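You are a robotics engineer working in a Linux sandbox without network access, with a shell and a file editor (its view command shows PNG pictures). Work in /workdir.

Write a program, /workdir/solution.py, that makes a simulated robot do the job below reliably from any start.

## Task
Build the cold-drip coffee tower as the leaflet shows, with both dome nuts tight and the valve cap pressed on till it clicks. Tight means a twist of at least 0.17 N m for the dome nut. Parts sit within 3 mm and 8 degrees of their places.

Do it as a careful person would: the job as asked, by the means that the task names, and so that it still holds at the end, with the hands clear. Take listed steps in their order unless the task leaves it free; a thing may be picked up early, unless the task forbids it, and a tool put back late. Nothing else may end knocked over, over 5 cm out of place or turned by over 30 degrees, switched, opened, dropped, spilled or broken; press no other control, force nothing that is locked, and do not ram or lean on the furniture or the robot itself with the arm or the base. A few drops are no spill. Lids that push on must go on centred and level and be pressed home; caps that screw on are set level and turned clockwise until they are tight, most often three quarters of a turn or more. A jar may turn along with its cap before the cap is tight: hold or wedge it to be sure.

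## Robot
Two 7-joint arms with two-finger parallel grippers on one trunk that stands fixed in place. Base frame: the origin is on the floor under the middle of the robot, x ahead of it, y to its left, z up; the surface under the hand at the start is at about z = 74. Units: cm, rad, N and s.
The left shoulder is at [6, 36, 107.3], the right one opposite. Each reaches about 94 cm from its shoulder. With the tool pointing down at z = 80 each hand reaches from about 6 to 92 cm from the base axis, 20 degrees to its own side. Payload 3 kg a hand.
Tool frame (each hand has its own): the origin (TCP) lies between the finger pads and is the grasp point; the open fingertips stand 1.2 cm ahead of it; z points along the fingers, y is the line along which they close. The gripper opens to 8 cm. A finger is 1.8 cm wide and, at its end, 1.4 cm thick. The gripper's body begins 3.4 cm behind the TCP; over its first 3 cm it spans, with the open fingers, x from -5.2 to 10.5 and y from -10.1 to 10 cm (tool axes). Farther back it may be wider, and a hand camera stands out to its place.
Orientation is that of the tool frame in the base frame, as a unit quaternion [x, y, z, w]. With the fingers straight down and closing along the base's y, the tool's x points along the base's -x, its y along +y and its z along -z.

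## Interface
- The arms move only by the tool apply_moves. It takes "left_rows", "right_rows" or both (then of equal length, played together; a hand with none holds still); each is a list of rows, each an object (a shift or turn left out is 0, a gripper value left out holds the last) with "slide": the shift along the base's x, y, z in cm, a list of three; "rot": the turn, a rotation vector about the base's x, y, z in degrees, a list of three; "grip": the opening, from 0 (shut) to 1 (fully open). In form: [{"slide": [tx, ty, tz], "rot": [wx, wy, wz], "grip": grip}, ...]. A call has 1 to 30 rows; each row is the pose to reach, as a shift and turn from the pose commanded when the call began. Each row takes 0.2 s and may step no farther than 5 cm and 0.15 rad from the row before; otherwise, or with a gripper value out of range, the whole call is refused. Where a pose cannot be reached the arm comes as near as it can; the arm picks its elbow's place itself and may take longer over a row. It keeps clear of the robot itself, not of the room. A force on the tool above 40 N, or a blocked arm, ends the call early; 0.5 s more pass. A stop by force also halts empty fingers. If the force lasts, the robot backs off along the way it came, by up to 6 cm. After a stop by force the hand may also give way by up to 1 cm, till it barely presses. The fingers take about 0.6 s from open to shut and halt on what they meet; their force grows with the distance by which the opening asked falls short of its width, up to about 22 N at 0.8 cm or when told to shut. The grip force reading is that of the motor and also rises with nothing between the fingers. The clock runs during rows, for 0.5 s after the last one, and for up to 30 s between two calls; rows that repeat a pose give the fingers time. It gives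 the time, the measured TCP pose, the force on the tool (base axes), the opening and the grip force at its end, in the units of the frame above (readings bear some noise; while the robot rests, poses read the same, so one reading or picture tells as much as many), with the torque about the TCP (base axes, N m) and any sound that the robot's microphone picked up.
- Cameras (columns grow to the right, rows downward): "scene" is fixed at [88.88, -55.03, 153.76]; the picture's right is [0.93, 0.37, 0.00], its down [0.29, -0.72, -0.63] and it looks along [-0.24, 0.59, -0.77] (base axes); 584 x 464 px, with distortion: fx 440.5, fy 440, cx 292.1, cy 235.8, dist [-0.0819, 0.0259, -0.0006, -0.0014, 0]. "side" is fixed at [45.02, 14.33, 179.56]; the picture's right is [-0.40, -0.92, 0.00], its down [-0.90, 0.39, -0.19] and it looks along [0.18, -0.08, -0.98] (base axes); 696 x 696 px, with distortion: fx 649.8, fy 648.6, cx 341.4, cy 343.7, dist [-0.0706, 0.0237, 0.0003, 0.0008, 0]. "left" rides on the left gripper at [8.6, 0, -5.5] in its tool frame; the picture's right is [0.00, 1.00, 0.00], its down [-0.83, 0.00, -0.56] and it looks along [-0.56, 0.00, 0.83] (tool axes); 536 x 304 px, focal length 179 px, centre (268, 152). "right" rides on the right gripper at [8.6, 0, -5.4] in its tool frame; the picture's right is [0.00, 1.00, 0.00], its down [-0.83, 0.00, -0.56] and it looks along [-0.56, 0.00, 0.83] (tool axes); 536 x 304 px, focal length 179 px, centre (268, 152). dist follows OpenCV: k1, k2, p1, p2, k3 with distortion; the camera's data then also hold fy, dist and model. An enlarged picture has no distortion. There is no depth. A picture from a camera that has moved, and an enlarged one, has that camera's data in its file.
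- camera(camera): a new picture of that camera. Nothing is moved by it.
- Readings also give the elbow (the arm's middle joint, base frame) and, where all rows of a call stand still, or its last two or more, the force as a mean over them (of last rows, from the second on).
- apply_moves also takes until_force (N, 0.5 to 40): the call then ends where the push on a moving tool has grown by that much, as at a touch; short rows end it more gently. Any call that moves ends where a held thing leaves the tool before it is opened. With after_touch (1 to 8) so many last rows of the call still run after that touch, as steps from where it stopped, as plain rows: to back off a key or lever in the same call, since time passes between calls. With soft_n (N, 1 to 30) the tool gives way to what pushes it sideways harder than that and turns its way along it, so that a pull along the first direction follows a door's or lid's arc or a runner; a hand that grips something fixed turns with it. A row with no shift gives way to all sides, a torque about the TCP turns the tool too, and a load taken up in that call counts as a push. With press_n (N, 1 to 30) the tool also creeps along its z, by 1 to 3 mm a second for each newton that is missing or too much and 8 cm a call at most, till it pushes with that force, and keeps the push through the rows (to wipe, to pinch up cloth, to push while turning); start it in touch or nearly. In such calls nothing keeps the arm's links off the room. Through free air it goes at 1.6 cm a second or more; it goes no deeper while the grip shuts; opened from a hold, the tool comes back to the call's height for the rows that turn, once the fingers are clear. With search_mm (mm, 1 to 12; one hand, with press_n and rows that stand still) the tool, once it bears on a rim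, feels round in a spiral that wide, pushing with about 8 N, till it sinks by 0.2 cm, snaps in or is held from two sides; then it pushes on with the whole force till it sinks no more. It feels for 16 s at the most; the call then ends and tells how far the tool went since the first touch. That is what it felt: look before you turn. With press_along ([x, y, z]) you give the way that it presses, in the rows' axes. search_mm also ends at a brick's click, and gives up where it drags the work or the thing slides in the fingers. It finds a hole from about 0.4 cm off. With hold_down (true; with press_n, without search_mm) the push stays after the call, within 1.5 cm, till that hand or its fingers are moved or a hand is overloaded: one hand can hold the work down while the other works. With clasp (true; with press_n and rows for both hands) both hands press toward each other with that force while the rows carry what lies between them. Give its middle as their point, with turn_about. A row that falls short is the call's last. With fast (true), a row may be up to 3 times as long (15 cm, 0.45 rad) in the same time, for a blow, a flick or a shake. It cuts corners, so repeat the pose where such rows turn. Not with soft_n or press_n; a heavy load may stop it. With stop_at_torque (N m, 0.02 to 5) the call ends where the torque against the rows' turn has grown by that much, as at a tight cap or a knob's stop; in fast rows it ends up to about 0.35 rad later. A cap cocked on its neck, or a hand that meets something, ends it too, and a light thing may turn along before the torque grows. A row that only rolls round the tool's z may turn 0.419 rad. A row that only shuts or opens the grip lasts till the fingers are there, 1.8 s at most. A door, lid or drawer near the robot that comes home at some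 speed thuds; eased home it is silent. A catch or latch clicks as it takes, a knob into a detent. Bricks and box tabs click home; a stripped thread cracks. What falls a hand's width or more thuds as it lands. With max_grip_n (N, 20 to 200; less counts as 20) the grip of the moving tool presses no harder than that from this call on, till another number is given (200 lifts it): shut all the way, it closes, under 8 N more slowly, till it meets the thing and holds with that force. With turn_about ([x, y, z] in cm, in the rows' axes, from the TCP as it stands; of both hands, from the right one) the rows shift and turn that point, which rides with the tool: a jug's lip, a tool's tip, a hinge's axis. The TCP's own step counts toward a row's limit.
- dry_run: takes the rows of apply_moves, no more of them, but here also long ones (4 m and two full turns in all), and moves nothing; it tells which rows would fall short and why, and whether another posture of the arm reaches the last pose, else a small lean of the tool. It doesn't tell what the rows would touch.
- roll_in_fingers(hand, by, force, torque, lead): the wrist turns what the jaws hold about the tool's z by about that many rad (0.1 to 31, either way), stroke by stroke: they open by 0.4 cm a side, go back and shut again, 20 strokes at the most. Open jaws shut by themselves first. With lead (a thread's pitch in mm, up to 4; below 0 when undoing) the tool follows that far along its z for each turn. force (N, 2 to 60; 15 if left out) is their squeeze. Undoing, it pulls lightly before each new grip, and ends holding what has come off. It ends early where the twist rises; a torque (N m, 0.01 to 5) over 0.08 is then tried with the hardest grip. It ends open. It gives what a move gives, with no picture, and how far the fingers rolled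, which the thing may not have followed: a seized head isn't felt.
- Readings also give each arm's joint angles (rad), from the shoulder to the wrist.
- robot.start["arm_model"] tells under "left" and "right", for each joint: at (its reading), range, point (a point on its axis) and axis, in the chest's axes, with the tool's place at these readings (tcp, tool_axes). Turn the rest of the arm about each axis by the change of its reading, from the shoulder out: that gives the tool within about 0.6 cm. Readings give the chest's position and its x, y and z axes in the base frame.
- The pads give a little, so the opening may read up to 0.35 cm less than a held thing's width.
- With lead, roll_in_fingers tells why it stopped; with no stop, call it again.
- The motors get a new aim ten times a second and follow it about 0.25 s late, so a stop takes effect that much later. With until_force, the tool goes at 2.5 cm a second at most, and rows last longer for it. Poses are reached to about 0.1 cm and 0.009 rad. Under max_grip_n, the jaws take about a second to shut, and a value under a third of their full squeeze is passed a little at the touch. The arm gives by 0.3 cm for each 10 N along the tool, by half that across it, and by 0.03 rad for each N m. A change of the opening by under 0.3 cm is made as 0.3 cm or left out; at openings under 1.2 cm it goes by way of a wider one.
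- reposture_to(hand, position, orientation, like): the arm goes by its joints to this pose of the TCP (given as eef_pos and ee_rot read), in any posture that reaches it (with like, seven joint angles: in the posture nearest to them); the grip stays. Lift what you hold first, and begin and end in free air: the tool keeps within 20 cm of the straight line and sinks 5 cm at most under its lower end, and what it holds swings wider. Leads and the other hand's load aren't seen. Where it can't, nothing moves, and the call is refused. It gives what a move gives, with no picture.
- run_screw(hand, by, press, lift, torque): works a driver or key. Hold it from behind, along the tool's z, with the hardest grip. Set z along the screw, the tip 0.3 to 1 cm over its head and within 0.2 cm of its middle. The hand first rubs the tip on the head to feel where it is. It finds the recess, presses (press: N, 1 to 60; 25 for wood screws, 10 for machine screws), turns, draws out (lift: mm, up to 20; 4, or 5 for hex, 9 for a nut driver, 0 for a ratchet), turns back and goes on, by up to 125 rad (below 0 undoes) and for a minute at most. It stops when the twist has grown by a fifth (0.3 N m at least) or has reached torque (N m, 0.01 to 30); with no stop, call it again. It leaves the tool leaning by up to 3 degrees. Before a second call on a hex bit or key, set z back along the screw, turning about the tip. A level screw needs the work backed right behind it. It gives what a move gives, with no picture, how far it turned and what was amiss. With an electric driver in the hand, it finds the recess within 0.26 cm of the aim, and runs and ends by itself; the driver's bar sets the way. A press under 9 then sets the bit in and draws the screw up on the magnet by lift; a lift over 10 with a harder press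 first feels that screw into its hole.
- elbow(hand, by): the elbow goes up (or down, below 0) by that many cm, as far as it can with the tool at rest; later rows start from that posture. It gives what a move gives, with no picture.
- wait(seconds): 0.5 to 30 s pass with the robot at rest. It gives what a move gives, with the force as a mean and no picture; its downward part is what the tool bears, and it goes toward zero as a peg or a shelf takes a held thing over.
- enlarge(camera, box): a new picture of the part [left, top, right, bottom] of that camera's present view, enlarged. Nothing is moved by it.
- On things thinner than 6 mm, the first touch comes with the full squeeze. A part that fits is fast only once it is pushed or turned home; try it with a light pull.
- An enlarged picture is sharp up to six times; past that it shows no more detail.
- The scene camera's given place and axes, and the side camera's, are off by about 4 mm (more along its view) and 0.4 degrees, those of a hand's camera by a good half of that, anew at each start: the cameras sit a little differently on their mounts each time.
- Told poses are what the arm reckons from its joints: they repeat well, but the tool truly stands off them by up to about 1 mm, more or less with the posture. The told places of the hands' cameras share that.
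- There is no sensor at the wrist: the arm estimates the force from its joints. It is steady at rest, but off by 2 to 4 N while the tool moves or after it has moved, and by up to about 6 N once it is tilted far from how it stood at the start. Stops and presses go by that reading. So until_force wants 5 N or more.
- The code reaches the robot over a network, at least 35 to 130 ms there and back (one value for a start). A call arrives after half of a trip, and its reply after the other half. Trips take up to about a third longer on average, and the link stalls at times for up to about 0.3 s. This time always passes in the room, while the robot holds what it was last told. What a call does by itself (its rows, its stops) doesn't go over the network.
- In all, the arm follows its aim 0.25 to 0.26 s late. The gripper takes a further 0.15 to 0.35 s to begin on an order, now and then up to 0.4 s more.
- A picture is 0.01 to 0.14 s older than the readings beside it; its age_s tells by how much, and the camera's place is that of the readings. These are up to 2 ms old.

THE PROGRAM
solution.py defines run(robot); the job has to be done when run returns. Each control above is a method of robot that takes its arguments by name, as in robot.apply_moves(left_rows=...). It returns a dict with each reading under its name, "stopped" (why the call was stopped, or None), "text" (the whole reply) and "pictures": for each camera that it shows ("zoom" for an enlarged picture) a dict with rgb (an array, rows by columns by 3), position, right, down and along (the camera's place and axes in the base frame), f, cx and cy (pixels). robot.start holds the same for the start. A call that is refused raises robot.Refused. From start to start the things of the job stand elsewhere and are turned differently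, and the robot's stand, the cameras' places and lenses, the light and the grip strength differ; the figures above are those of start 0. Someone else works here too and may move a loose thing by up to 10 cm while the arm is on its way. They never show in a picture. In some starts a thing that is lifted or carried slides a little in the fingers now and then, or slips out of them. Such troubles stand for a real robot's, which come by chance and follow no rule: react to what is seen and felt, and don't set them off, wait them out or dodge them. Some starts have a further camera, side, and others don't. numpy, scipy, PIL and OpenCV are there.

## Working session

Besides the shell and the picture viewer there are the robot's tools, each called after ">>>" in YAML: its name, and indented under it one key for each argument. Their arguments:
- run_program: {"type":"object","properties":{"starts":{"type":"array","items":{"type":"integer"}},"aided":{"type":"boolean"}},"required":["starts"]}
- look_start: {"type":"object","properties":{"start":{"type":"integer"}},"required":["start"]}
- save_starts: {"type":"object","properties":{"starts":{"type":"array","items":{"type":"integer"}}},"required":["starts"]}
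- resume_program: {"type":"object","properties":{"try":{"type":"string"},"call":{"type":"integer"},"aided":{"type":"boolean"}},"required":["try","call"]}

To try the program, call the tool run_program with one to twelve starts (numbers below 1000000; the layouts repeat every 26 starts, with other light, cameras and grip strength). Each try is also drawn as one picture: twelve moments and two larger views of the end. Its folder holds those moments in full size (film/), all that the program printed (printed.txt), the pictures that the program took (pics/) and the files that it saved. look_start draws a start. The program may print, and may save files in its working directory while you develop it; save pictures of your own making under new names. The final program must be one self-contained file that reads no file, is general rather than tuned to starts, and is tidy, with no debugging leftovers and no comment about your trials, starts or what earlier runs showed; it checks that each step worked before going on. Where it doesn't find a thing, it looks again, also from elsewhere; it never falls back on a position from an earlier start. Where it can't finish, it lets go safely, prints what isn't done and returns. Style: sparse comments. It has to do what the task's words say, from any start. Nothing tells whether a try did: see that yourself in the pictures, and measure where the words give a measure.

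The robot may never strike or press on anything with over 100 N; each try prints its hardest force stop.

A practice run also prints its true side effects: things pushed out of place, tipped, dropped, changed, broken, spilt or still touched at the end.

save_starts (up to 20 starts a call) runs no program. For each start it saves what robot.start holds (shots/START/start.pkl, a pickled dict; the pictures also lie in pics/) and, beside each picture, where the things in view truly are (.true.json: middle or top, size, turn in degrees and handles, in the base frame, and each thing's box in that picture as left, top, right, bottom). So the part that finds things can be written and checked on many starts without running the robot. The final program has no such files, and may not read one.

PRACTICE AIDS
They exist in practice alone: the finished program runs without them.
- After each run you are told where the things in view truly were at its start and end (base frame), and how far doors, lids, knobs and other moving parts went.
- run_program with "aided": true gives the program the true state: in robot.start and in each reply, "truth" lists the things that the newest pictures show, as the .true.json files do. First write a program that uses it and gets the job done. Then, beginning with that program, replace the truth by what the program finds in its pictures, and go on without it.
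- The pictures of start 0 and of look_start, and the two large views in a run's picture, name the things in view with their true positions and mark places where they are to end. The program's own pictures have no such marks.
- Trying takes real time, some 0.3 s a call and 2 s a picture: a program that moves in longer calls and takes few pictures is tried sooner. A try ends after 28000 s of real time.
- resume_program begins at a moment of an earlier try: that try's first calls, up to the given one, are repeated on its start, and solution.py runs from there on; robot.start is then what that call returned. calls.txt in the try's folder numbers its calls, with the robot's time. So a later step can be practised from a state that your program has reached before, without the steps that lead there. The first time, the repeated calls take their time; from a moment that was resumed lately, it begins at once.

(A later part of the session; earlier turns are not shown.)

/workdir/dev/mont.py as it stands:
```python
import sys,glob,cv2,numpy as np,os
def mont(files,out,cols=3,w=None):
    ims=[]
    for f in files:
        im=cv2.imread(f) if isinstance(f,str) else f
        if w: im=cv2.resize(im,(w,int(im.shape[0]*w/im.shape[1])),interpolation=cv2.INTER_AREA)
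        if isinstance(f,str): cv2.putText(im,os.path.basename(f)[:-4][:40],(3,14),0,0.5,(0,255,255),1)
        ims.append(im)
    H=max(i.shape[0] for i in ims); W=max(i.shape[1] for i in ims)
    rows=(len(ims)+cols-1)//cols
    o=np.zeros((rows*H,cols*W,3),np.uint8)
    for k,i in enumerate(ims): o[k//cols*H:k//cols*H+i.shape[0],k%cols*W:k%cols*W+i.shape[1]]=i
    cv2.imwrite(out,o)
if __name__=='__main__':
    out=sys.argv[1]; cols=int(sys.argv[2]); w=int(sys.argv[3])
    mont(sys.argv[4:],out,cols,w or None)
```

```bash
cd /workdir && cat dev/p9_build.py dev/hooks.py dev/mk.py
```

```text
# ---------------------------------------------------------------- building

HOVER = 2.5
TIGHT = 0.19
RETRY_SHIFTS = np.array([(0, 0, 0), (0, 0, 0), (0.17, 0, 0), (-0.17, 0, 0), (0, 0.17, 0), (0, -0.17, 0)])


class Builder(World):
    def place_of(self, step):
        kind, side, z = STEPS[step]
        return Body(kind, self.tower[0].T @ pose((side * POST_X, 0, z)))

    def parents(self, step):
        return [self.tower[k] for k in PARENTS[step]]

    def seat_of(self, step, end):
        """The planned end pose, brought onto the parts that take it as they now stand."""
        place, parents, mouths = self.place_of(step), self.parents(step), []
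        for body in parents:
            x = POST_X * round(carry(inverse(body.T), place.T[:3, 3])[0] / POST_X) * (body.width > POST_X)
            mouths.append(carry(body.T, (x, 0, 3.0 if place.kind == 'needle' else body.height)))
        line = mouths[0] - mouths[1] if place.kind == 'shelf' else parents[0].T[:3, 0]
        turn = 0 if place.kind in ROUND else (np.degrees(np.arctan2(line[1], line[0])) - yaw_of(end) + 45) % 90 - 45
        return pose(np.r_[np.mean(mouths, 0)[:2], place.T[2, 3]], spin(Z, turn) @ end[:3, :3])

    def goal(self, step, scene, tower):
        place, grip = self.place_of(step), GRIPS[STEPS[step][0]]
        if place.kind == 'nut':
            return NutSite(self.rig.arms, place, scene, grip.depth + HOVER, tower[PARENTS[step][0]])
        return Site(self.rig.arms, place.at(shifted(place.T, grip.drop * Z)), scene, grip.depth + HOVER - grip.drop)

    def plan(self, step, tower, loose):
        """The part that is best taken for a step, its ways to its place, and that place."""
        options = []
        for part in loose:
            rest = [body for body in loose if body is not part]
            if part.kind == STEPS[step][0] and not any(covers(body, part) for body in rest):
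                scene = Scene(tower + rest + self.fixtures, clutter=self.clutter)
                goal = self.goal(step, scene, tower)
                if part.kind == 'nut' and on_seat(part, goal.part):
                    part.T = pose(part.T[:3, 3], goal.part.T[:3, :3])
                    return part, transfers(goal, goal), goal
                options.append((part, transfers(Site(self.rig.arms, part, scene), goal), goal))
        if not options:
            raise Lost(f'no {STEPS[step][0]} is found')
        return min(options, key=lambda option: price(option[1]))

    def awkward(self):
        """The parts that will not go straight to their places when their turn comes, with those places."""
        tower, loose, found = list(self.tower), list(self.loose), []
        for step in range(len(tower) - 1, len(STEPS)):
            if any(part.kind == STEPS[step][0] for part in loose):
                part, ways, goal = self.plan(step, tower, loose)
                loose.remove(part)
                if price(ways) > 8:
                    found.append((part, goal, price(ways)))
            tower.append(self.place_of(step))
        return found

    def spots(self, part):
        """Poses in which the part could be put down for a while, the handiest first."""
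        scene, spots = Scene(self.bodies(part), clutter=self.clutter), []
        grid = np.array([(x, y, TABLE + 1.0) for x in range(44, 74, 2) for y in range(-36, 37, 2)])
        room = np.min([body.distance(grid) for body in scene.bodies] + [scene.room(grid) + 1], 0) - part.radius
        for k in np.argsort(np.hypot(grid[:, 0] - 56, grid[:, 1] / 2) / 4 - np.minimum(room, 6)):
            if room[k] > 0.5 and len(spots) < 6 and all(np.linalg.norm(grid[k] - spot) > 11 for spot in spots):
                spots.append(grid[k])
        vessel, poses = part.kind in ('glass', 'tank'), []
        for holder in self.fixtures:
            for x in (4.6, -4.6) if vessel and holder.kind == 'holder' else ():
                if all(body.distance(carry(holder.T, (x, 0, 6))) > 3.3 for body in self.bodies(part, holder)):
                    poses.append(holder.T @ pose((x, 0, 0.9)))
        yaws = range(0, 360, 45) if vessel else (0,) if part.kind in ROUND else (0, 45, 90, 135)
        return poses + [shifted(resting(part.kind, VESSEL_RESTS[1] if vessel else UPRIGHT[0], yaw).T, spot * (1, 1, 0))
                        for spot in spots for yaw in yaws]

    def stage(self, part, goal, now):
        """Puts a part down where it is easier to bring to its goal from, if there is such a place."""
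        arms, scene = self.rig.arms, Scene(self.bodies(part), clutter=self.clutter)
        source, best = Site(arms, part, scene), (np.inf, None)
        for T in self.spots(part):
            way = transfers(source, Site(arms, part.at(T), scene))
            if price(way) < min(best[0], now - 1):
                worst = max(price(way), price(transfers(Site(arms, part.at(T), goal.scene), goal)))
                best = min(best, (worst, way[0]), key=lambda pair: pair[0])
            if best[0] < 5.5:
                break
        if best[0] < now - 1:
            self.pick(part, best[1])
            self.put_down(best[1].hand, best[1].end)
        return best[0] < now - 1

    def grasp(self, part, way):
        rig, hand, grip = self.rig, way.hand, GRIPS[part.kind]
        self.travel(hand, backed(part.T @ way.hold, BACK_OFF), grip.width + grip.gap)
        for _ in range(3):
            seen = part.at(part.T)
            if refit(seen, rig.watch(hand, part.skin()), self.near(part.centre, part), 0.7) < 0.45:
                raise Lost(f'the {part.kind} is no longer where it was')
            moved, part.T = np.abs(seen.skin() - part.skin()).max(), seen.T
            rig.settle(hand, backed(part.T @ way.hold, BACK_OFF if moved > 0.5 else BACK_OFF - 1))
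            if moved <= 0.5:
                break
        if rig.feel(hand, backed(part.T @ way.hold, 0.3), 10, 0.5):
            raise Lost(f'the hand met something on its way to the {part.kind}')
        rig.settle(hand, part.T @ way.hold)
        hold = inverse(part.T) @ rig.tool(hand)
        if not -0.65 < rig.jaws(hand, 0) - grip.width < 0.2:
            raise Lost(f'the {part.kind} is not in the fingers')
        self.loose.remove(part)
        self.held[hand], self.origin = (part, hold), part.T

    def pick(self, part, way):
        self.grasp(part, way)
        self.rig.move(way.hand, shifted(self.rig.tool(way.hand), LIFT * Z), step=1.5)
        self.look_at_held(way.hand)

    def look_at_held(self, hand):
        self.track_held(hand, self.rig.watch(hand, self.in_hands()[0].skin()))

    def release(self, hand):
        rig, (part, hold) = self.rig, self.held.pop(hand)
        part.T = rig.tool(hand) @ inverse(hold)
        self.loose.append(part)
        self.withdraw(hand, GRIPS[part.kind].width + GRIPS[part.kind].gap)

    def withdraw(self, hand, opening):
        self.rig.jaws(hand, opening)
        self.rig.move(hand, backed(self.rig.tool(hand), BACK_OFF), step=1.5)

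    def put_down(self, hand, end):
        rig, part = self.rig, self.held[hand][0]
        self.travel(hand, shifted(end, LIFT * Z) @ self.held[hand][1])
        self.look_at_held(hand)
        for shift in RETRY_SHIFTS[1:]:
            rig.settle(hand, shifted(end, shift + (LIFT - 1) * Z) @ self.held[hand][1])
            rig.feel(hand, shifted(end, shift - 0.8 * Z) @ self.held[hand][1], 6)
            if self.in_hands()[0].T[2, 3] - end[2, 3] < 0.8:
                break
        self.release(hand)
        refit(part, rig.watch(hand, part.skin()), self.near(part.centre, part))
        self.park(hand)

    def aim(self, hand, step, end):
        """Looks at the held part together with what takes it, and gives its end pose."""
        part, parents = self.in_hands()[0], self.parents(step)
        points = np.vstack([body.skin() for body in parents])
        views = self.rig.watch(hand, np.vstack([part.skin(), points[np.linalg.norm(points - end[:3, 3], axis=1) < 11]]))
        self.track_held(hand, views)
        if part.kind != 'shelf':
            self.track(parents, views)
        return self.seat_of(step, end)

    def insert(self, hand, step, end):
        """Brings the held part into its seat."""
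        rig, grip = self.rig, GRIPS[STEPS[step][0]]

        def over(height, shift=0):
            return shifted(end, height * Z + shift) @ self.held[hand][1]

        def seated():
            return self.in_hands()[0].T[2, 3] - end[2, 3] - grip.drop < 0.25 + grip.stand

        end = self.seat_of(step, end)
        self.travel(hand, over(grip.depth + HOVER))
        self.track_base(hand)
        end = self.aim(hand, step, end)
        for shift in RETRY_SHIFTS:
            rig.move(hand, over(grip.depth + 1.0), step=1.2)
            end = self.aim(hand, step, end)
            rig.settle(hand, over(grip.depth + 0.35, shift))
            rig.feel(hand, over(grip.drop or -0.5, shift), 8)
            if not seated():
                self.look_at_held(hand)
            if seated():
                return end
        rig.move(hand, over(grip.depth + HOVER), step=1.2)
        raise Trouble(f'the {STEPS[step][0]} does not go into its seat')

    def steady(self, hand, post, hold):
        """Takes hold of a post from the side and brings it upright and square."""
        rig, step = self.rig, self.tower.index(post) - 1
        self.travel(hand, backed(post.T @ hold, BACK_OFF), 3.6)
        self.track_base(hand)
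        self.track([post], rig.watch(hand, post.skin()))
        place = self.place_of(step).T
        square = place @ pose(R=spin(Z, 90 * round((yaw_of(post.T) - yaw_of(place)) / 90)))
        T = pose((post.T @ hold)[:3, 3], (square @ hold)[:3, :3])
        rig.settle(hand, backed(T, BACK_OFF - 1))
        if rig.feel(hand, T, 10, 0.5) or not 1.7 < rig.jaws(hand, 0) < 2.3:
            raise Trouble('the post is not in the fingers')
        rig.settle(hand, shifted(square @ hold, (rig.tool(hand) - square @ hold)[2, 3] * Z))
        post.T = square

    def free_turn(self, hand, seated, axis, way):
        """How many degrees the hand can turn round the nut, anticlockwise (1) or clockwise (-1)."""
        path = np.array([turned(seated, spin(Z, way * turn), axis) for turn in range(5, 171, 5)])
        ease, gap = self.rig.arms[hand].sweep(self.rig.joints(hand), path, self.scene(hand), hand_balls(3.7))
        return 5 * int(np.cumprod((ease > 0) & (gap > 0.1)).sum())

    def tighten(self, hand, end):
        """Turns the nut down in strokes, till one after the other is stopped at once by its twist."""
        rig, start, (nut, hold) = self.rig, self.rig.tool(hand), self.held[hand]
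        axis, lowest = (start @ inverse(hold))[:3, 3], min((end @ hold)[2, 3] - start[2, 3], 0)
        forth = self.free_turn(hand, shifted(start, lowest * Z), axis, -1)
        back = min(self.free_turn(hand, shifted(start, lowest * Z), axis, 1), 170 - forth)
        if back + forth < 45:
            raise Trouble('there is no room to turn the nut')
        nut.T, at, total, firm = end, 0.0, 0.0, 0
        self.loose.append(self.held.pop(hand)[0])

        def sweep(to, opening=None, step=7.0, **options):
            turns = np.linspace(at, to, int(abs(to - at) / step) + 2)[1:]
            sunk = np.maximum(-0.05 - (total + (opening is None) * (at - turns)) / 3600, lowest)
            path = np.array([shifted(turned(start, spin(Z, turn), axis), z * Z) for turn, z in zip(turns, sunk)])
            stopped = rig.play({hand: path}, opening, **options)
            return stopped, to + np.degrees(difference(path[-1], rig.tool(hand))[1][2])

        while total < 8.5 * 360 and (firm < 3 or total < 5 * 360):
            stopped, reached = sweep(8 - forth, stop_at_torque=TIGHT)
            firm = firm + 1 if stopped and at - reached < 40 else 0
            total, at = total + max(at - reached, 30), reached
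            rig.jaws(hand, 3.7)
            at = sweep(back, 3.7)[1]
            if not 2.25 < rig.jaws(hand, 0) < 2.7:
                raise Lost('the nut is not in the fingers')
        sweep(back - 37, step=3.0)
        self.withdraw(hand, 3.7)

    def press_cap(self, hand, end):
        rig = self.rig
        for force in (14, 20, 26):
            if 'snap' not in rig.sounds:
                rig.feel(hand, shifted(end, -1.0 * Z) @ self.held[hand][1], force, 0.2)
        if 'snap' not in rig.sounds:
            raise Trouble('the cap did not click')

    def verify(self, hand, part, end):
        """Takes the part as built in, if it is seen to sit in its place."""
        turns = [2 * X, 2 * Y] + ([] if part.kind in ROUND else [2 * Z])
        motions, views = motions_at(end[:3, 3], turns, [0.08 * X, 0.08 * Y, 0.25 * Z]), []
        for vantage in [None] + vantages(self.rig.arms[hand], part.centre, 20, self.scene(hand), 2):
            if vantage is not None:
                self.travel(hand, vantage)
            points, part.T = part.at(end).skin(), end
            views += [self.rig.look(hand, points)] if views else self.rig.watch(hand, points)
            share = fit(part, views, self.near(part.centre, part), motions, 0.4)
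            off = part.centre - part.at(end).centre
            if share > 0.25 and abs(off[2]) < 0.3 and np.hypot(*off[:2]) < 0.5 and angle(part.T[:3, 2], Z) < 5:
                part.T[2, 3] = end[2, 3]
                self.loose.remove(part)
                self.tower.append(part)
                return
        if share > 0.25:
            raise Trouble(f'the {part.kind} does not sit in its place')
        self.loose.remove(part)
        self.missing.append(part.kind)
        raise Lost(f'the {part.kind} is not in its place')

    def screw_on(self, step, part, way, goal):
        hand, post, hold = way.hand, self.parents(step)[0], goal.steady[way.hand, way.pitches]
        if on_seat(part, goal.part):
            self.steady(other(hand), post, hold)
            self.grasp(part, way)
            end = self.seat_of(step, way.end)
        else:
            self.pick(part, way)
            self.travel(hand, self.rig.arms[hand].home)
            self.steady(other(hand), post, hold)
            end = self.insert(hand, step, way.end)
        self.tighten(hand, end)
        self.withdraw(other(hand), 3.6)
        self.park(other(hand))
        return end

    def set_on(self, step, part, way):
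        rig, hand = self.rig, way.hand
        if part.kind == 'shelf':
            self.travel(hand, shifted(way.end, (GRIPS['shelf'].depth + HOVER) * Z) @ way.hold)
            self.track_base(hand)
            self.track(self.parents(step), rig.watch(hand, np.vstack([post.skin() for post in self.parents(step)])))
        self.pick(part, way)
        rig.sounds = ''
        end = self.insert(hand, step, way.end)
        if part.kind == 'cap':
            self.press_cap(hand, end)
        self.release(hand)
        return end

    def do_step(self, step):
        part, ways, goal = self.plan(step, self.tower, self.loose)
        if price(ways) > 8 and not on_seat(part, goal.part) and self.stage(part, goal, price(ways)):
            part, ways, goal = self.plan(step, self.tower, self.loose)
        if not ways:
            raise Lost(f'no way is found to bring the {part.kind} to its place')
        end = self.screw_on(step, part, ways[0], goal) if part.kind == 'nut' else self.set_on(step, part, ways[0])
        self.verify(ways[0].hand, part, end)
        self.park(ways[0].hand)

    def let_go(self):
        """Puts back what is held and takes both hands out of the way."""
        rig = self.rig
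        for hand in sorted(HANDS, key=lambda hand: hand in self.held):
            if hand in self.held and rig.width(hand) < 0.5 * GRIPS[self.held[hand][0].kind].width:
                self.missing.append(self.held.pop(hand)[0].kind)
            if hand in self.held:
                self.put_down(hand, self.origin)
            elif not self.parked(hand):
                self.withdraw(hand, rig.width(hand) + 1.2)
            self.park(hand)

    def build(self):
        unsure = True
        for _ in range(8):
            try:
                if self.calibrated:
                    self.let_go()
                if unsure:
                    self.survey()
                    unsure = False
                pending = self.awkward()
                while len(self.tower) <= len(STEPS):
                    pending = [entry for entry in pending if entry[0] in self.loose and not self.stage(*entry)]
                    self.do_step(len(self.tower) - 1)
                return
            except Trouble as trouble:
                print('Trying again:', trouble)
                unsure = unsure or isinstance(trouble, Lost)


def on_seat(part, place):
    return np.linalg.norm(part.centre - place.centre) < 1.5


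def covers(upper, lower):
    """Whether a thing lies on another."""
    return upper.kind == lower.kind == 'shelf' and upper.distance(lower.skin() + 1.2 * Z).min() < -0.3


def run(robot):
    Builder(robot).build()


# ======================= development hooks
import pickle as _pk, time as _tm, sys as _sys, traceback as _tb
np.set_printoptions(precision=2, suppress=True, linewidth=200)
_L = dict(calls=0, rig=None, fits=[], truth={}, t0=_tm.time(), quiet=0, states=[])
_NAMES={'tower base':'base','coffee flask':'flask','flask funnel':'funnel','tower shelf':'shelf','brew glass':'glass','filter disc':'filter','drip sieve':'sieve','dome nut':'nut','water tank':'tank','valve needle':'needle','tank lid':'lid','valve cap':'cap'}
def _log(*a):
    r = _L['rig']; print('[%d %.0fs]' % (_L['calls'], r.now.get('clock', 0) if r else 0), *a)
def _wrap(owner, name):
    def deco(f):
        old = globals()[name] if owner is None else getattr(owner, name)
        new = lambda *a, **k: f(old, *a, **k)
        globals().__setitem__(name, new) if owner is None else setattr(owner, name, new)
    return deco
def _err(body, view=None):
    T = [t for t in (getattr(view, 'truth', None) or []) if _NAMES.get(t['name'], t['name']) == body.kind]
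    if not T: return ''
    t = min(T, key=lambda t: np.linalg.norm(body.centre - t['centre']))
    if np.linalg.norm(body.centre - t['centre']) > 6: return ''
    return 'ERR %s tilt %.1f/%d' % (body.centre - t['centre'], angle(body.T[:3, 2], Z), t['tilt']) + ('' if body.kind in ROUND else ' yaw %.1f' % ((yaw_of(body.T) - t['yaw'] + 45) % 90 - 45))
@_wrap(Rig, 'call')
def _(old, self, name, **k):
    _L['rig'] = self; _L['calls'] += 1
    r = old(self, name, **k)
    if 'pictures' in r and r['pictures']:
        for p in r['pictures'].values(): p['no'] = _L['calls']; p['truth'] = r.get('truth')
    extra = [l[:160] for l in r.get('text', '').split('\n') if not l.startswith(('left_', 'right_', 'chest', 'clock', 'left joints', 'right joints'))]
    if name in ('apply_moves', 'reposture_to') and extra and not (len(extra) == 1 and 'asked' in extra[0]): _log('  ', name, extra)
    return r
@_wrap(Rig, 'view')
def _(old, self, hand, picture):
    v = old(self, hand, picture); v.no, v.truth, v.mount, v.hand = picture.get('no'), picture.get('truth'), self.mounts[hand], hand
    return v
@_wrap(None, 'hand_body')
def _(old, *a):
    b = old(*a); b.args = a; return b
@_wrap(None, 'fit')
def _(old, body, views, others, motions, reach=.25):
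    bodies = [body]; before = [body.T.copy()]; s = old(body, views, others, motions, reach)
    if 0 < len(views) <= 2 and not _L['quiet'] and all(v.no for v in views):
        v = views[0]; _L['last'] = s
        _L['fits'].append(dict(no=v.no, views=[(v.no, v.mount, [b.args for b in v.screens], v.hand) for v in views], kind=bodies[0].kind, before=before[0], after=bodies[0].T.copy(), share=s, others=[(b.kind, b.T) for b in others], motions=motions, reach=reach, by=_sys._getframe(2).f_code.co_name, truth=v.truth))
        by = _L['fits'][-1]['by']
        if by in ('track', 'track_base', 'verify'):
            b = bodies[0]; _log('    %s %s v%d share %.2f moved %s turn %s' % (by, b.kind, len(views), s, b.centre - b.at(before[0]).centre, np.degrees(difference(before[0], b.T)[1])), _err(b, v))
    return s
@_wrap(None, 'refit')
def _(old, body, views, others, rough=1.):
    c = body.centre; m = old(body, views, others, rough)
    if len(views) <= 2: _log('    refit %s v%d merit %.2f share %.2f moved %s' % (body.kind, len(views), m, _L.get('last', 0), body.centre - c), _err(body, views[0]))
    elif _sys._getframe(2).f_code.co_name == 'recheck': _log('    recheck %s merit %.2f moved %s' % (body.kind, m, body.centre - c))
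    return m
@_wrap(None, 'search')
def _(old, kind, *a, **k):
    _L['quiet'] += 1; F = old(kind, *a, **k); _L['quiet'] -= 1
    _log('    search', kind, [(round(float(m), 2), b.centre.round(1).tolist(), int(angle(b.T[:3, 2], Z))) for m, b in F[:2]]); return F
@_wrap(None, 'calibrate')
def _(old, base, views, others):
    m, q = old(base, views, others); _log('calibrated n', len(views), 'q %.2f' % q, m[:3, 3], np.degrees(rotvec(m[:3, :3])), base.centre); return m, q
@_wrap(World, 'track_held')
def _(old, self, hand, views):
    part, h0 = self.held[hand]; n = len(_L['fits'])
    try: old(self, hand, views)
    finally:
        h = self.held[hand][1]; R = self.rig.tool(hand)[:3, :3]; a, b = inverse(h0), inverse(h); p = inverse(h0) @ pose(h0[:3, 3])
        _log('    held %s shares %s slid(tool) %s swung %s w %.2f' % (part.kind, [int(100 * f['share']) for f in _L['fits'][n:]], carry(b, h0[:3, 3]), np.degrees(difference(a, b)[1]), self.rig.width(hand)), 'v%d' % len(views), _err(part, views[0]))
@_wrap(Rig, 'feel')
def _(old, self, hand, T, force, step=.3):
    s = old(self, hand, T, force, step); _log('    feel %g met %s left %s F %s' % (force, s, self.tool(hand)[:3, 3] - T[:3, 3], self.now[hand + '_wrist_force'])); return s
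@_wrap(Builder, 'pick')
def _(old, self, part, way):
    _log('  pick', part.kind, part.centre, 'tilt %d' % angle(part.T[:3, 2], Z), way.hand, 'cost %.1f lean %d/%d hold %s' % (way.cost, angle((part.T @ way.hold)[:3, 2], -Z), angle((way.end @ way.hold)[:3, 2], -Z), way.hold[:3, 3]), 'to', way.end[:3, 3]); return old(self, part, way)
@_wrap(Builder, 'awkward')
def _(old, self):
    r = old(self); _log('awkward', [(p.kind, round(float(c), 1)) for p, g, c in r]); return r
def _dump(self):
    body = lambda b: (b.kind, b.T)
    _L['states'].append(dict(call=_L['calls'], tower=list(map(body, self.tower)), loose=list(map(body, self.loose)), fixtures=list(map(body, self.fixtures)), missing=list(self.missing), mounts=dict(self.rig.mounts), clutter=self.clutter, start={k: _L['start'][k] for k in ('arm_model', 'chest position', 'chest axes')}))
@_wrap(Builder, 'do_step')
def _(old, self, step):
    _log('STEP', step, STEPS[step][0], 'real %.0f' % (_tm.time() - _L['t0'])); _dump(self)
    if step >= _STOP_AT: raise SystemError('stop')
    return old(self, step)
@_wrap(Builder, 'free_turn')
def _(old, *a):
    r = old(*a); _log('    free turn', a[-1], r); return r
@_wrap(Rig, 'play')
def _(old, self, paths, opening=None, **o):
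    T0 = self.tool(next(iter(paths))); r = old(self, paths, opening, **o)
    if _sys._getframe(2).f_code.co_name == 'sweep' and opening is None:
        h = next(iter(paths)); n = self.now
        _log('    stroke', r, '%d of %d' % (np.degrees(np.linalg.norm(difference(T0, self.tool(h))[1])), np.degrees(np.linalg.norm(difference(T0, paths[h][-1])[1]))), 'z %.2f w %.2f' % (n[h + '_eef_pos'][2], self.width(h)), 'F', n[h + '_wrist_force'], 'Tz', n[h + '_torque'][2], 'helper F', n[other(h) + '_wrist_force'], 'Tz', n[other(h) + '_torque'][2])
    return r
@_wrap(Trouble, '__init__')
def _(old, self, *a):
    old(self, *a); _log('TROUBLE', a, '>'.join(f.name for f in _tb.extract_stack()[-14:] if f.name not in ('_', '<lambda>')))
@_wrap(Builder, 'let_go')
def _(old, self):
    _L['troubles'] = _L.get('troubles', 0) + 1
    if _L['troubles'] > _MAX_TROUBLES: raise SystemError('too many troubles')
    return old(self)
@_wrap(Builder, '__init__')
def _(old, self, robot):
    if _STATE:
        import base64, zlib
        S = _pk.loads(zlib.decompress(base64.b64decode(_STATE))); _L['calls'] = S['call']
        for k, v in S['start'].items(): robot.start.setdefault(k, v)
        robot.start.update(robot.wait(seconds=.5)); _L['calls'] += 1
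    _L['start'] = robot.start; old(self, robot); _L['b'] = self
    if _STATE:
        self.tower, self.loose, self.fixtures = ([Body(k, np.array(T)) for k, T in S[n]] for n in ('tower', 'loose', 'fixtures'))
        self.missing, self.rig.mounts, self.calibrated = S['missing'], {h: np.array(m) for h, m in S['mounts'].items()}, True
        self.clutter = np.frombuffer(S['clutter'][0], np.uint8).reshape(S['clutter'][1]).astype(np.float32) / 20
        real = self.survey; self.survey = lambda *a, **k: setattr(self, 'survey', real)
@_wrap(None, 'run')
def _(old, robot):
    try: old(robot)
    except BaseException: print(_tb.format_exc()[-1500:])
    finally:
        _pk.dump(dict(fits=_L['fits'], states=_L['states']), open('log.pkl', 'wb'))
        print(' ' * 3000)
        _log('END tower', len(_L['b'].tower) - 1, 'real %.0f' % (_tm.time() - _L['t0']))
"""mk.py [final] | [stop=N] [try=NNN_startS step=K]"""
import sys,glob,pickle,base64,zlib,numpy as np
a=dict((x.split('=')+[''])[:2] for x in sys.argv[1:])
src=''.join(open(f).read() for f in sorted(glob.glob('/workdir/dev/p[0-9]_*.py')))
if 'final' not in a:
    st=''
    if 'try' in a:
        S=[s for s in pickle.load(open('/workdir/runs/%s/log.pkl'%a['try'],'rb'))['states'] if len(s['tower'])-1==int(a['step'])][int(a.get('n',0))]
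        S=dict(S)
        for n in ('tower','loose','fixtures'): S[n]=[(k,T.tolist()) for k,T in S[n]]
        S['mounts']={h:m.tolist() for h,m in S['mounts'].items()}; c=np.uint8(np.minimum(S['clutter'],12)*20); S['clutter']=(c.tobytes(),c.shape)
        st=base64.b64encode(zlib.compress(pickle.dumps(S))).decode(); print('resume call',S['call'])
    src+='\n_STOP_AT=%s\n_STATE=%r\n_MAX_TROUBLES=%s\n'%(a.get('stop',99),st,a.get('troubles',3))+open('/workdir/dev/hooks.py').read()
open('/workdir/solution.py','w').write(src); compile(src,'solution.py','exec')
```

```bash
cd /workdir && cat dev/lg.sh; ls runs | tail -12; ls runs/021_start9 | head; grep -n "TROUBLE\|STEP" runs/021_start9/printed.txt | cut -c1-200 | tail -20; grep -n "TROUBLE" runs/021_start0/printed.txt runs/021_start10/printed.txt runs/021_start2/printed.txt runs/021_start4/printed.txt| cut -c1-220
```

```text
# lg.sh RUN from-pattern count
grep -v '^ *$' /workdir/runs/$1/printed.txt | grep '^\[\|^Trying\|Error\|^Not\|^Done' | sed 's/   */ /g; s/\[ /[/g; s/ \]/]/g; s/-0\. /0 /g; s/0\. /0 /g' | awk -v p="$2" -v n="$3" '$0~p{f=1} f&&c<n{print; c++}' | cut -c1-${4:-190}
018_start2
019_start0
020_start10
020_start2
020_start4
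020_start9
021_start0
021_start10
021_start2
021_start4
021_start5
021_start9
calls.txt
film
film.png
log.pkl
pics
printed.txt
solution.py
36:[82 111s] STEP 0 flask real 199
48:[111 169s] STEP 1 funnel real 224
60:[142 201s] STEP 2 lower post real 242
72:[173 233s] STEP 3 lower post real 261
84:[204 262s] STEP 4 shelf real 277
97:[239 300s] STEP 5 glass real 298
109:[271 334s] STEP 6 filter real 319
121:[300 363s] STEP 7 sieve real 339
133:[332 398s] STEP 8 upper post real 360
145:[361 429s] STEP 9 upper post real 382
157:[391 459s] STEP 10 shelf real 401
170:[425 496s] STEP 11 nut real 424
207:[554 776s] STEP 12 nut real 860
257:[732 1105s] STEP 13 tank real 1328
260:[735 1108s] TROUBLE ('the tank is no longer where it was',) run>build>do_step>set_on>pick>grasp
269:[788 1140s] STEP 13 tank real 1352
270:[788 1140s] TROUBLE ('no way is found to bring the tank to its place',) _run_module_as_main>_run_code><module>>run>build>do_step
278:[838 1171s] STEP 13 tank real 1372
279:[838 1171s] TROUBLE ('no way is found to bring the tank to its place',) _run_module_as_main>_run_code><module>>run>build>do_step
295:    if _L['troubles'] > _MAX_TROUBLES: raise SystemError('too many troubles')
runs/021_start0/printed.txt:170:[428 527s] TROUBLE ('no way is found to bring the nut to its place',) _run_module_as_main>_run_code><module>>run>build>do_step
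runs/021_start0/printed.txt:181:[478 558s] TROUBLE ('no way is found to bring the nut to its place',) _run_module_as_main>_run_code><module>>run>build>do_step
runs/021_start0/printed.txt:192:[528 595s] TROUBLE ('no way is found to bring the nut to its place',) _run_module_as_main>_run_code><module>>run>build>do_step
runs/021_start0/printed.txt:208:    if _L['troubles'] > _MAX_TROUBLES: raise SystemError('too many troubles')
runs/021_start10/printed.txt:113:[286 380s] TROUBLE ('the filter is not in the fingers',) run>build>do_step>set_on>pick>grasp
runs/021_start10/printed.txt:321:[863 1266s] TROUBLE ('the lid does not go into its seat',) _run_module_as_main>_run_code><module>>run>build>do_step>set_on>insert
runs/021_start10/printed.txt:366:[947 1349s] TROUBLE ('the lid does not go into its seat',) _run_module_as_main>_run_code><module>>run>build>do_step>set_on>insert
runs/021_start10/printed.txt:382:    if _L['troubles'] > _MAX_TROUBLES: raise SystemError('too many troubles')
runs/021_start2/printed.txt:302:[817 1247s] TROUBLE ('stopped in row 1 (right hand): the force on the tool passed its limit at 44 N (the readings are from after the stop); the commanded pose is now the measured one',) ru
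runs/021_start2/printed.txt:370:[916 1337s] TROUBLE ('the cap did not click',) _run_module_as_main>_run_code><module>>run>build>do_step>set_on>press_cap
runs/021_start2/printed.txt:421:[960 1392s] TROUBLE ('the cap did not click',) _run_module_as_main>_run_code><module>>run>build>do_step>set_on>press_cap
runs/021_start2/printed.txt:437:    if _L['troubles'] > _MAX_TROUBLES: raise SystemError('too many troubles')
runs/021_start4/printed.txt:92:[214 258s] TROUBLE ('the lower post does not go into its seat',) _run_module_as_main>_run_code><module>>run>build>do_step>set_on>insert
```

```bash
cd /workdir && cat dev/t8.py dev/all.sh; cat dev/lib.py | head -80; cat dev/dbg.py | head -60
```

```text
"""kinematic mock: whole executive without vision"""
exec(open('/workdir/dev/lib.py').read())
import traceback
VERB='-v' in sys.argv
class Mock:
    class Refused(Exception): pass
    def __init__(s,D):
        s.start=dict(D['start']); s.A={h:Arm(s.start,h) for h in HANDS}; s.q={h:np.array(s.start[h+'_joint angles']) for h in HANDS}; s.w={h:8. for h in HANDS}; s.clock=0; s.b=None; s.notes=[]; s.turned=0
        s.start.update(s.read())
    def T(s,h): return s.A[h].chain(s.q[h][None])[0][0]
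    def read(s,**k):
        r=dict(stopped=None,clock=s.clock,text='')
        for h in HANDS:
            T=s.T(h); r.update({h+'_eef_pos':T[:3,3].tolist(),h+'_ee_rot':Rotation.from_matrix(T[:3,:3]).as_quat().tolist(),h+'_joint angles':s.q[h].tolist(),h+'_gripper_width':s.w[h],h+'_torque':[0,0,(.3 if h==s.turner else -.3) if s.turned>2100 and s.w[s.turner]<3 else 0] if s.turned else [0,0,0]})
        r.update(k); return r
    def camera(s,camera):
        T=s.T(camera); R=T[:3,:3]
        return dict(pictures={camera:dict(rgb=np.zeros((304,536,3)),position=carry(T,CAMERA_AT),right=R@Y,down=R@np.cross(CAMERA_AXIS,Y),along=R@CAMERA_AXIS,f=179.3,cx=268.,cy=152.)})
    def enlarge(s,camera,box): return dict(pictures=dict(zoom=dict(s.camera(camera)['pictures'][camera],rgb=np.zeros((4,4,3)))))
    def wait(s,seconds): s.clock+=seconds; return s.read()
    def reposture_to(s,hand,position,orientation,like): s.q[hand]=np.array(like); s.clock+=3; s.notes.append('R'); return s.read()
    def apply_moves(s,left_rows=None,right_rows=None,**o):
        for h,rows in(('left',left_rows),('right',right_rows)):
            if not rows: continue
            assert len(rows)<=30
            T0=last=s.T(h)
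            for i,r in enumerate(rows):
                T=pose(T0[:3,3]+r.get('slide',0),Rotation.from_rotvec(r.get('rot',[0,0,0]),degrees=True).as_matrix()@T0[:3,:3]); d,w=difference(last,T); last=T
                assert np.linalg.norm(d)<=5 and np.linalg.norm(w)<=.15,(d,w)
                s.q[h]=s.A[h].follow(T[None],s.q[h][None],4)[0]
                if 'grip' in r:
                    s.w[h]=r['grip']*8
                    if r['grip']==0: s.w[h]=s.expect(h)
                if 'stop_at_torque' in o:
                    s.turned+=np.degrees(np.linalg.norm(w)); s.turner=h
                    if s.turned>2340: return s.read(stopped='asked')
            e=np.linalg.norm(difference(s.T(h),T)[0])
            if e>.2: s.notes.append('short %.1f'%e)
            s.clock+=(.2*len(rows)+.6)/(2 if left_rows and right_rows else 1)
        return s.read(heard='snap')
    def expect(s,h):
        p=s.T(h)[:3,3]
        if s.turned and h==s.turner: return 2.45
        b=min(s.b.loose+s.b.tower,key=lambda b:b.distance(p)); return GRIPS[b.kind].width-.05
fit=lambda *a,**k:.6
refit=lambda *a,**k:.9
Rig.panorama=lambda self,hand:View(self.enlarge(hand,[0,0,1,1]))
Rig.look=lambda self,hand,p:View(self.enlarge(hand,[0,0,1,1]))
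calibrate=lambda b,v,o:(np.eye(4),.6)
_feel=Rig.feel
def feel(self,hand,T,force,step=.3):
    k=sys._getframe(1).f_code.co_name
    return _feel(self,hand,shifted(T,{'insert':0 if self.robot.b.held[hand][0].kind=='filter' else .5,'put_down':.8}[k]*Z) if k in('insert','put_down') else T,force,step)
Rig.feel=feel
World.track_held=lambda *a:None
_pick=Builder.pick
def pick(self,part,way):
    self.rig.robot.turned=0
    if VERB or way.cost>7 or np.linalg.norm(way.end[:2,3]-self.tower[0].T[:2,3])>8 or part.kind=='nut': self.rig.robot.notes.append('%s %s%s'%(part.kind,describe(way,part),' STAGE' if np.linalg.norm(way.end[:2,3]-self.tower[0].T[:2,3])>8 else ''))
    _pick(self,part,way)
Builder.pick=pick
_ft=Builder.free_turn
def ft(self,*a):
    r=_ft(self,*a); self.rig.robot.notes.append('t%d'%r); return r
Builder.free_turn=ft
LAST=['']
def init(self,*a): LAST[0]=a[0]+' '+'>'.join(f.name for f in traceback.extract_stack()[-6:-1])
Trouble.__init__=init
def let_go(self): raise SystemError(LAST[0])
_route=Arm.route; ROUTES=[]
def route(self,*a):
    ROUTES.append((self,)+a); pickle.dump(ROUTES,open('/workdir/v/routes%d.pkl'%s,'wb')); return _route(self,*a)
if '-r' in sys.argv or os.environ.get('ROUTES'): Arm.route=route
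Builder.let_go=let_go
for s in [int(a) for a in sys.argv[1:] if a.isdigit()]:
    ROUTES.clear(); D=load_data(s); K=world_of(s); cf='/workdir/v/clutter%d.npy'%s
    if not os.path.exists(cf): np.save(cf,clutter_map(views_of(s)[0],K))
    C=np.load(cf); M=Mock(D); B=M.b=Builder(M); t=time.time()
    def find(views,B=B,K=K):
        B.tower=[K[0]]; B.loose=[b for b in K if b.kind in GRIPS]; B.fixtures=[b for b in K[1:] if b.kind not in GRIPS]; B.missing=[]
    B.find=find; _cm=clutter_map; clutter_map=lambda *a:C
    try: B.build()
    except SystemError as e: M.notes.append(str(e))
    except Exception: M.notes.append(traceback.format_exc()[-400:])
    clutter_map=_cm
    print(s,'tower',len(B.tower)-1,'sim %.0f real %.0f'%(M.clock,time.time()-t),' | '.join(n for n in M.notes if n!='R')[-900:],flush=True)
export OMP_NUM_THREADS=1 OPENBLAS_NUM_THREADS=1; (python3 dev/$1.py 0 1 2 3 4 5 6 7 8 9 > v/o1.txt 2>&1 &  python3 dev/$1.py 10 11 12 13 14 15 16 17 18 19 > v/o2.txt 2>&1; wait); cat v/o1.txt v/o2.txt | head -c 12000
import glob
for _f in sorted(glob.glob('/workdir/dev/p[0-9]_*.py'))+['/workdir/dev/dbg.py']: exec(compile(open(_f).read(),_f,'exec'))
np.set_printoptions(precision=2,suppress=True,linewidth=170)
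import glob,pickle,json,sys,os,time
sys.path.insert(0,'/workdir/dev')
from mont import mont
def load_data(s):
    f=[g for g in glob.glob(f'/workdir/runs/*_start{s}/data.pkl') if int(os.path.basename(os.path.dirname(g))[:3]) in (8,16,17)][0]
    return pickle.load(open(f,'rb'))
NAMES={'tower base':'base','coffee flask':'flask','flask funnel':'funnel','tower shelf':'shelf','brew glass':'glass','filter disc':'filter','drip sieve':'sieve','dome nut':'nut','water tank':'tank','valve needle':'needle','tank lid':'lid'}
def truth(s):
    o={}
    for f in sorted(glob.glob(f'/workdir/shots/{s}/pics/*.true.json')):
        d=json.load(open(f))['things']
        for t in d: o[(t['name'],tuple(t['centre']))]=t
    return list(o.values())
def true_body(t):
    b=Body(NAMES.get(t['name'],t['name'])); b.T=pose(np.array(t['centre'])-Z*b.height/2,spin(Z,t['yaw'])); b.tilt=t['tilt']; return b
def loadpic(f):
    c=json.load(open(f[:-4]+'.json')); c['rgb']=cv2.imread(f)[...,::-1].copy(); return c
def rgb_of(view):
    g,r,b=np.moveaxis(view.image,2,0); return np.clip(np.exp(np.dstack([g+b/2,g,g+r/2]))-16,0,255).astype(np.uint8)
def overlay(view,bodies,others=(),k=2,img=None,step=0.25,crop=None):
    im=rgb_of(view) if img is None else img
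    im=cv2.resize((255*(im/255.)**.75).astype(np.uint8),None,fx=k,fy=k,interpolation=cv2.INTER_CUBIC)
    al=[]
    for b in bodies:
        P,uv,n,tone,o=view.edges(b,[x for x in list(others)+list(bodies) if x is not b],step); al.append(uv)
        for p,oo in zip((uv+.5)*k-.5,o): cv2.circle(im,(int(p[0]*16),int(p[1]*16)),14,(0,255,0) if oo else (255,255,0),-1,cv2.LINE_AA,4)
    if crop is not None and len(np.vstack(al)):
        a=np.vstack(al); lo=np.maximum((a.min(0)-crop)*k,0).astype(int); hi=((a.max(0)+crop)*k).astype(int); im=im[lo[1]:hi[1],lo[0]:hi[0]]
    return np.ascontiguousarray(im)
def fitsize(im,w,h):
    s=min(w/im.shape[1],h/im.shape[0]); return cv2.resize(im,None,fx=s,fy=s,interpolation=cv2.INTER_AREA if s<1 else cv2.INTER_CUBIC)
def cal_of(s,D=None,verbose=False,use=range(6)):
    D=D or load_data(s); M={}
    tb=[true_body(t) for t in D['start']['truth'] if t['name']=='tower base'][0]
    for h in HANDS:
        vs=[View(p) for p in D['log'] if p['hand']==h and p['tag'] in ['cal%d'%k for k in use]]
        vs+=survey_views(D,{h:np.eye(4) for h in HANDS})[HANDS.index(h)::2]
        b=tb.at(shifted(tb.T,[.3,-.2,0])); M[h],q=calibrate(b,vs,[])
        if verbose:
            res=[]
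            for v in vs:
                v.T=v.told@M[h]; c=b.at(b.T.copy()); fit(c,[v],[],motions_at(c.centre,[Z],[X*.3,Y*.3]),.1); res.append(np.linalg.norm(c.centre-b.centre))
            print(s,h[0],'err',b.centre-tb.centre,round(yaw_of(b.T)-yaw_of(tb.T),1),'q %.2f'%q,M[h][:3,3],np.degrees(rotvec(M[h][:3,:3])),np.array(res))
    return M
def survey_views(D,M):
    out=[]
    for k in range(3):
        for h in HANDS:
            wide=[p for p in D['log'] if p['hand']==h and p['tag']=='wide%d'%k][0]
            tiles=[p for p in D['log'] if p['hand']==h and p['tag']=='survey%d'%k]
            out.append(View(mosaic(wide,tiles),M[h]))
    return out
def views_of(s):
    MM=pickle.load(open('/workdir/dev/mounts.pkl','rb')); D=load_data(s); return survey_views(D,MM[s]),D
def truth_now(s,D):
    o={}
    for t in truth(s): o[(t['name'],tuple(np.round(np.array(t['centre'])/3)))]=t
    for t in D['start']['truth']:
        if not any(np.linalg.norm(np.array(t['centre'])-u['centre'])<1.5 and u['name']==t['name'] for u in o.values()): o[(t['name'],len(o))]=t
    return list(o.values())
```

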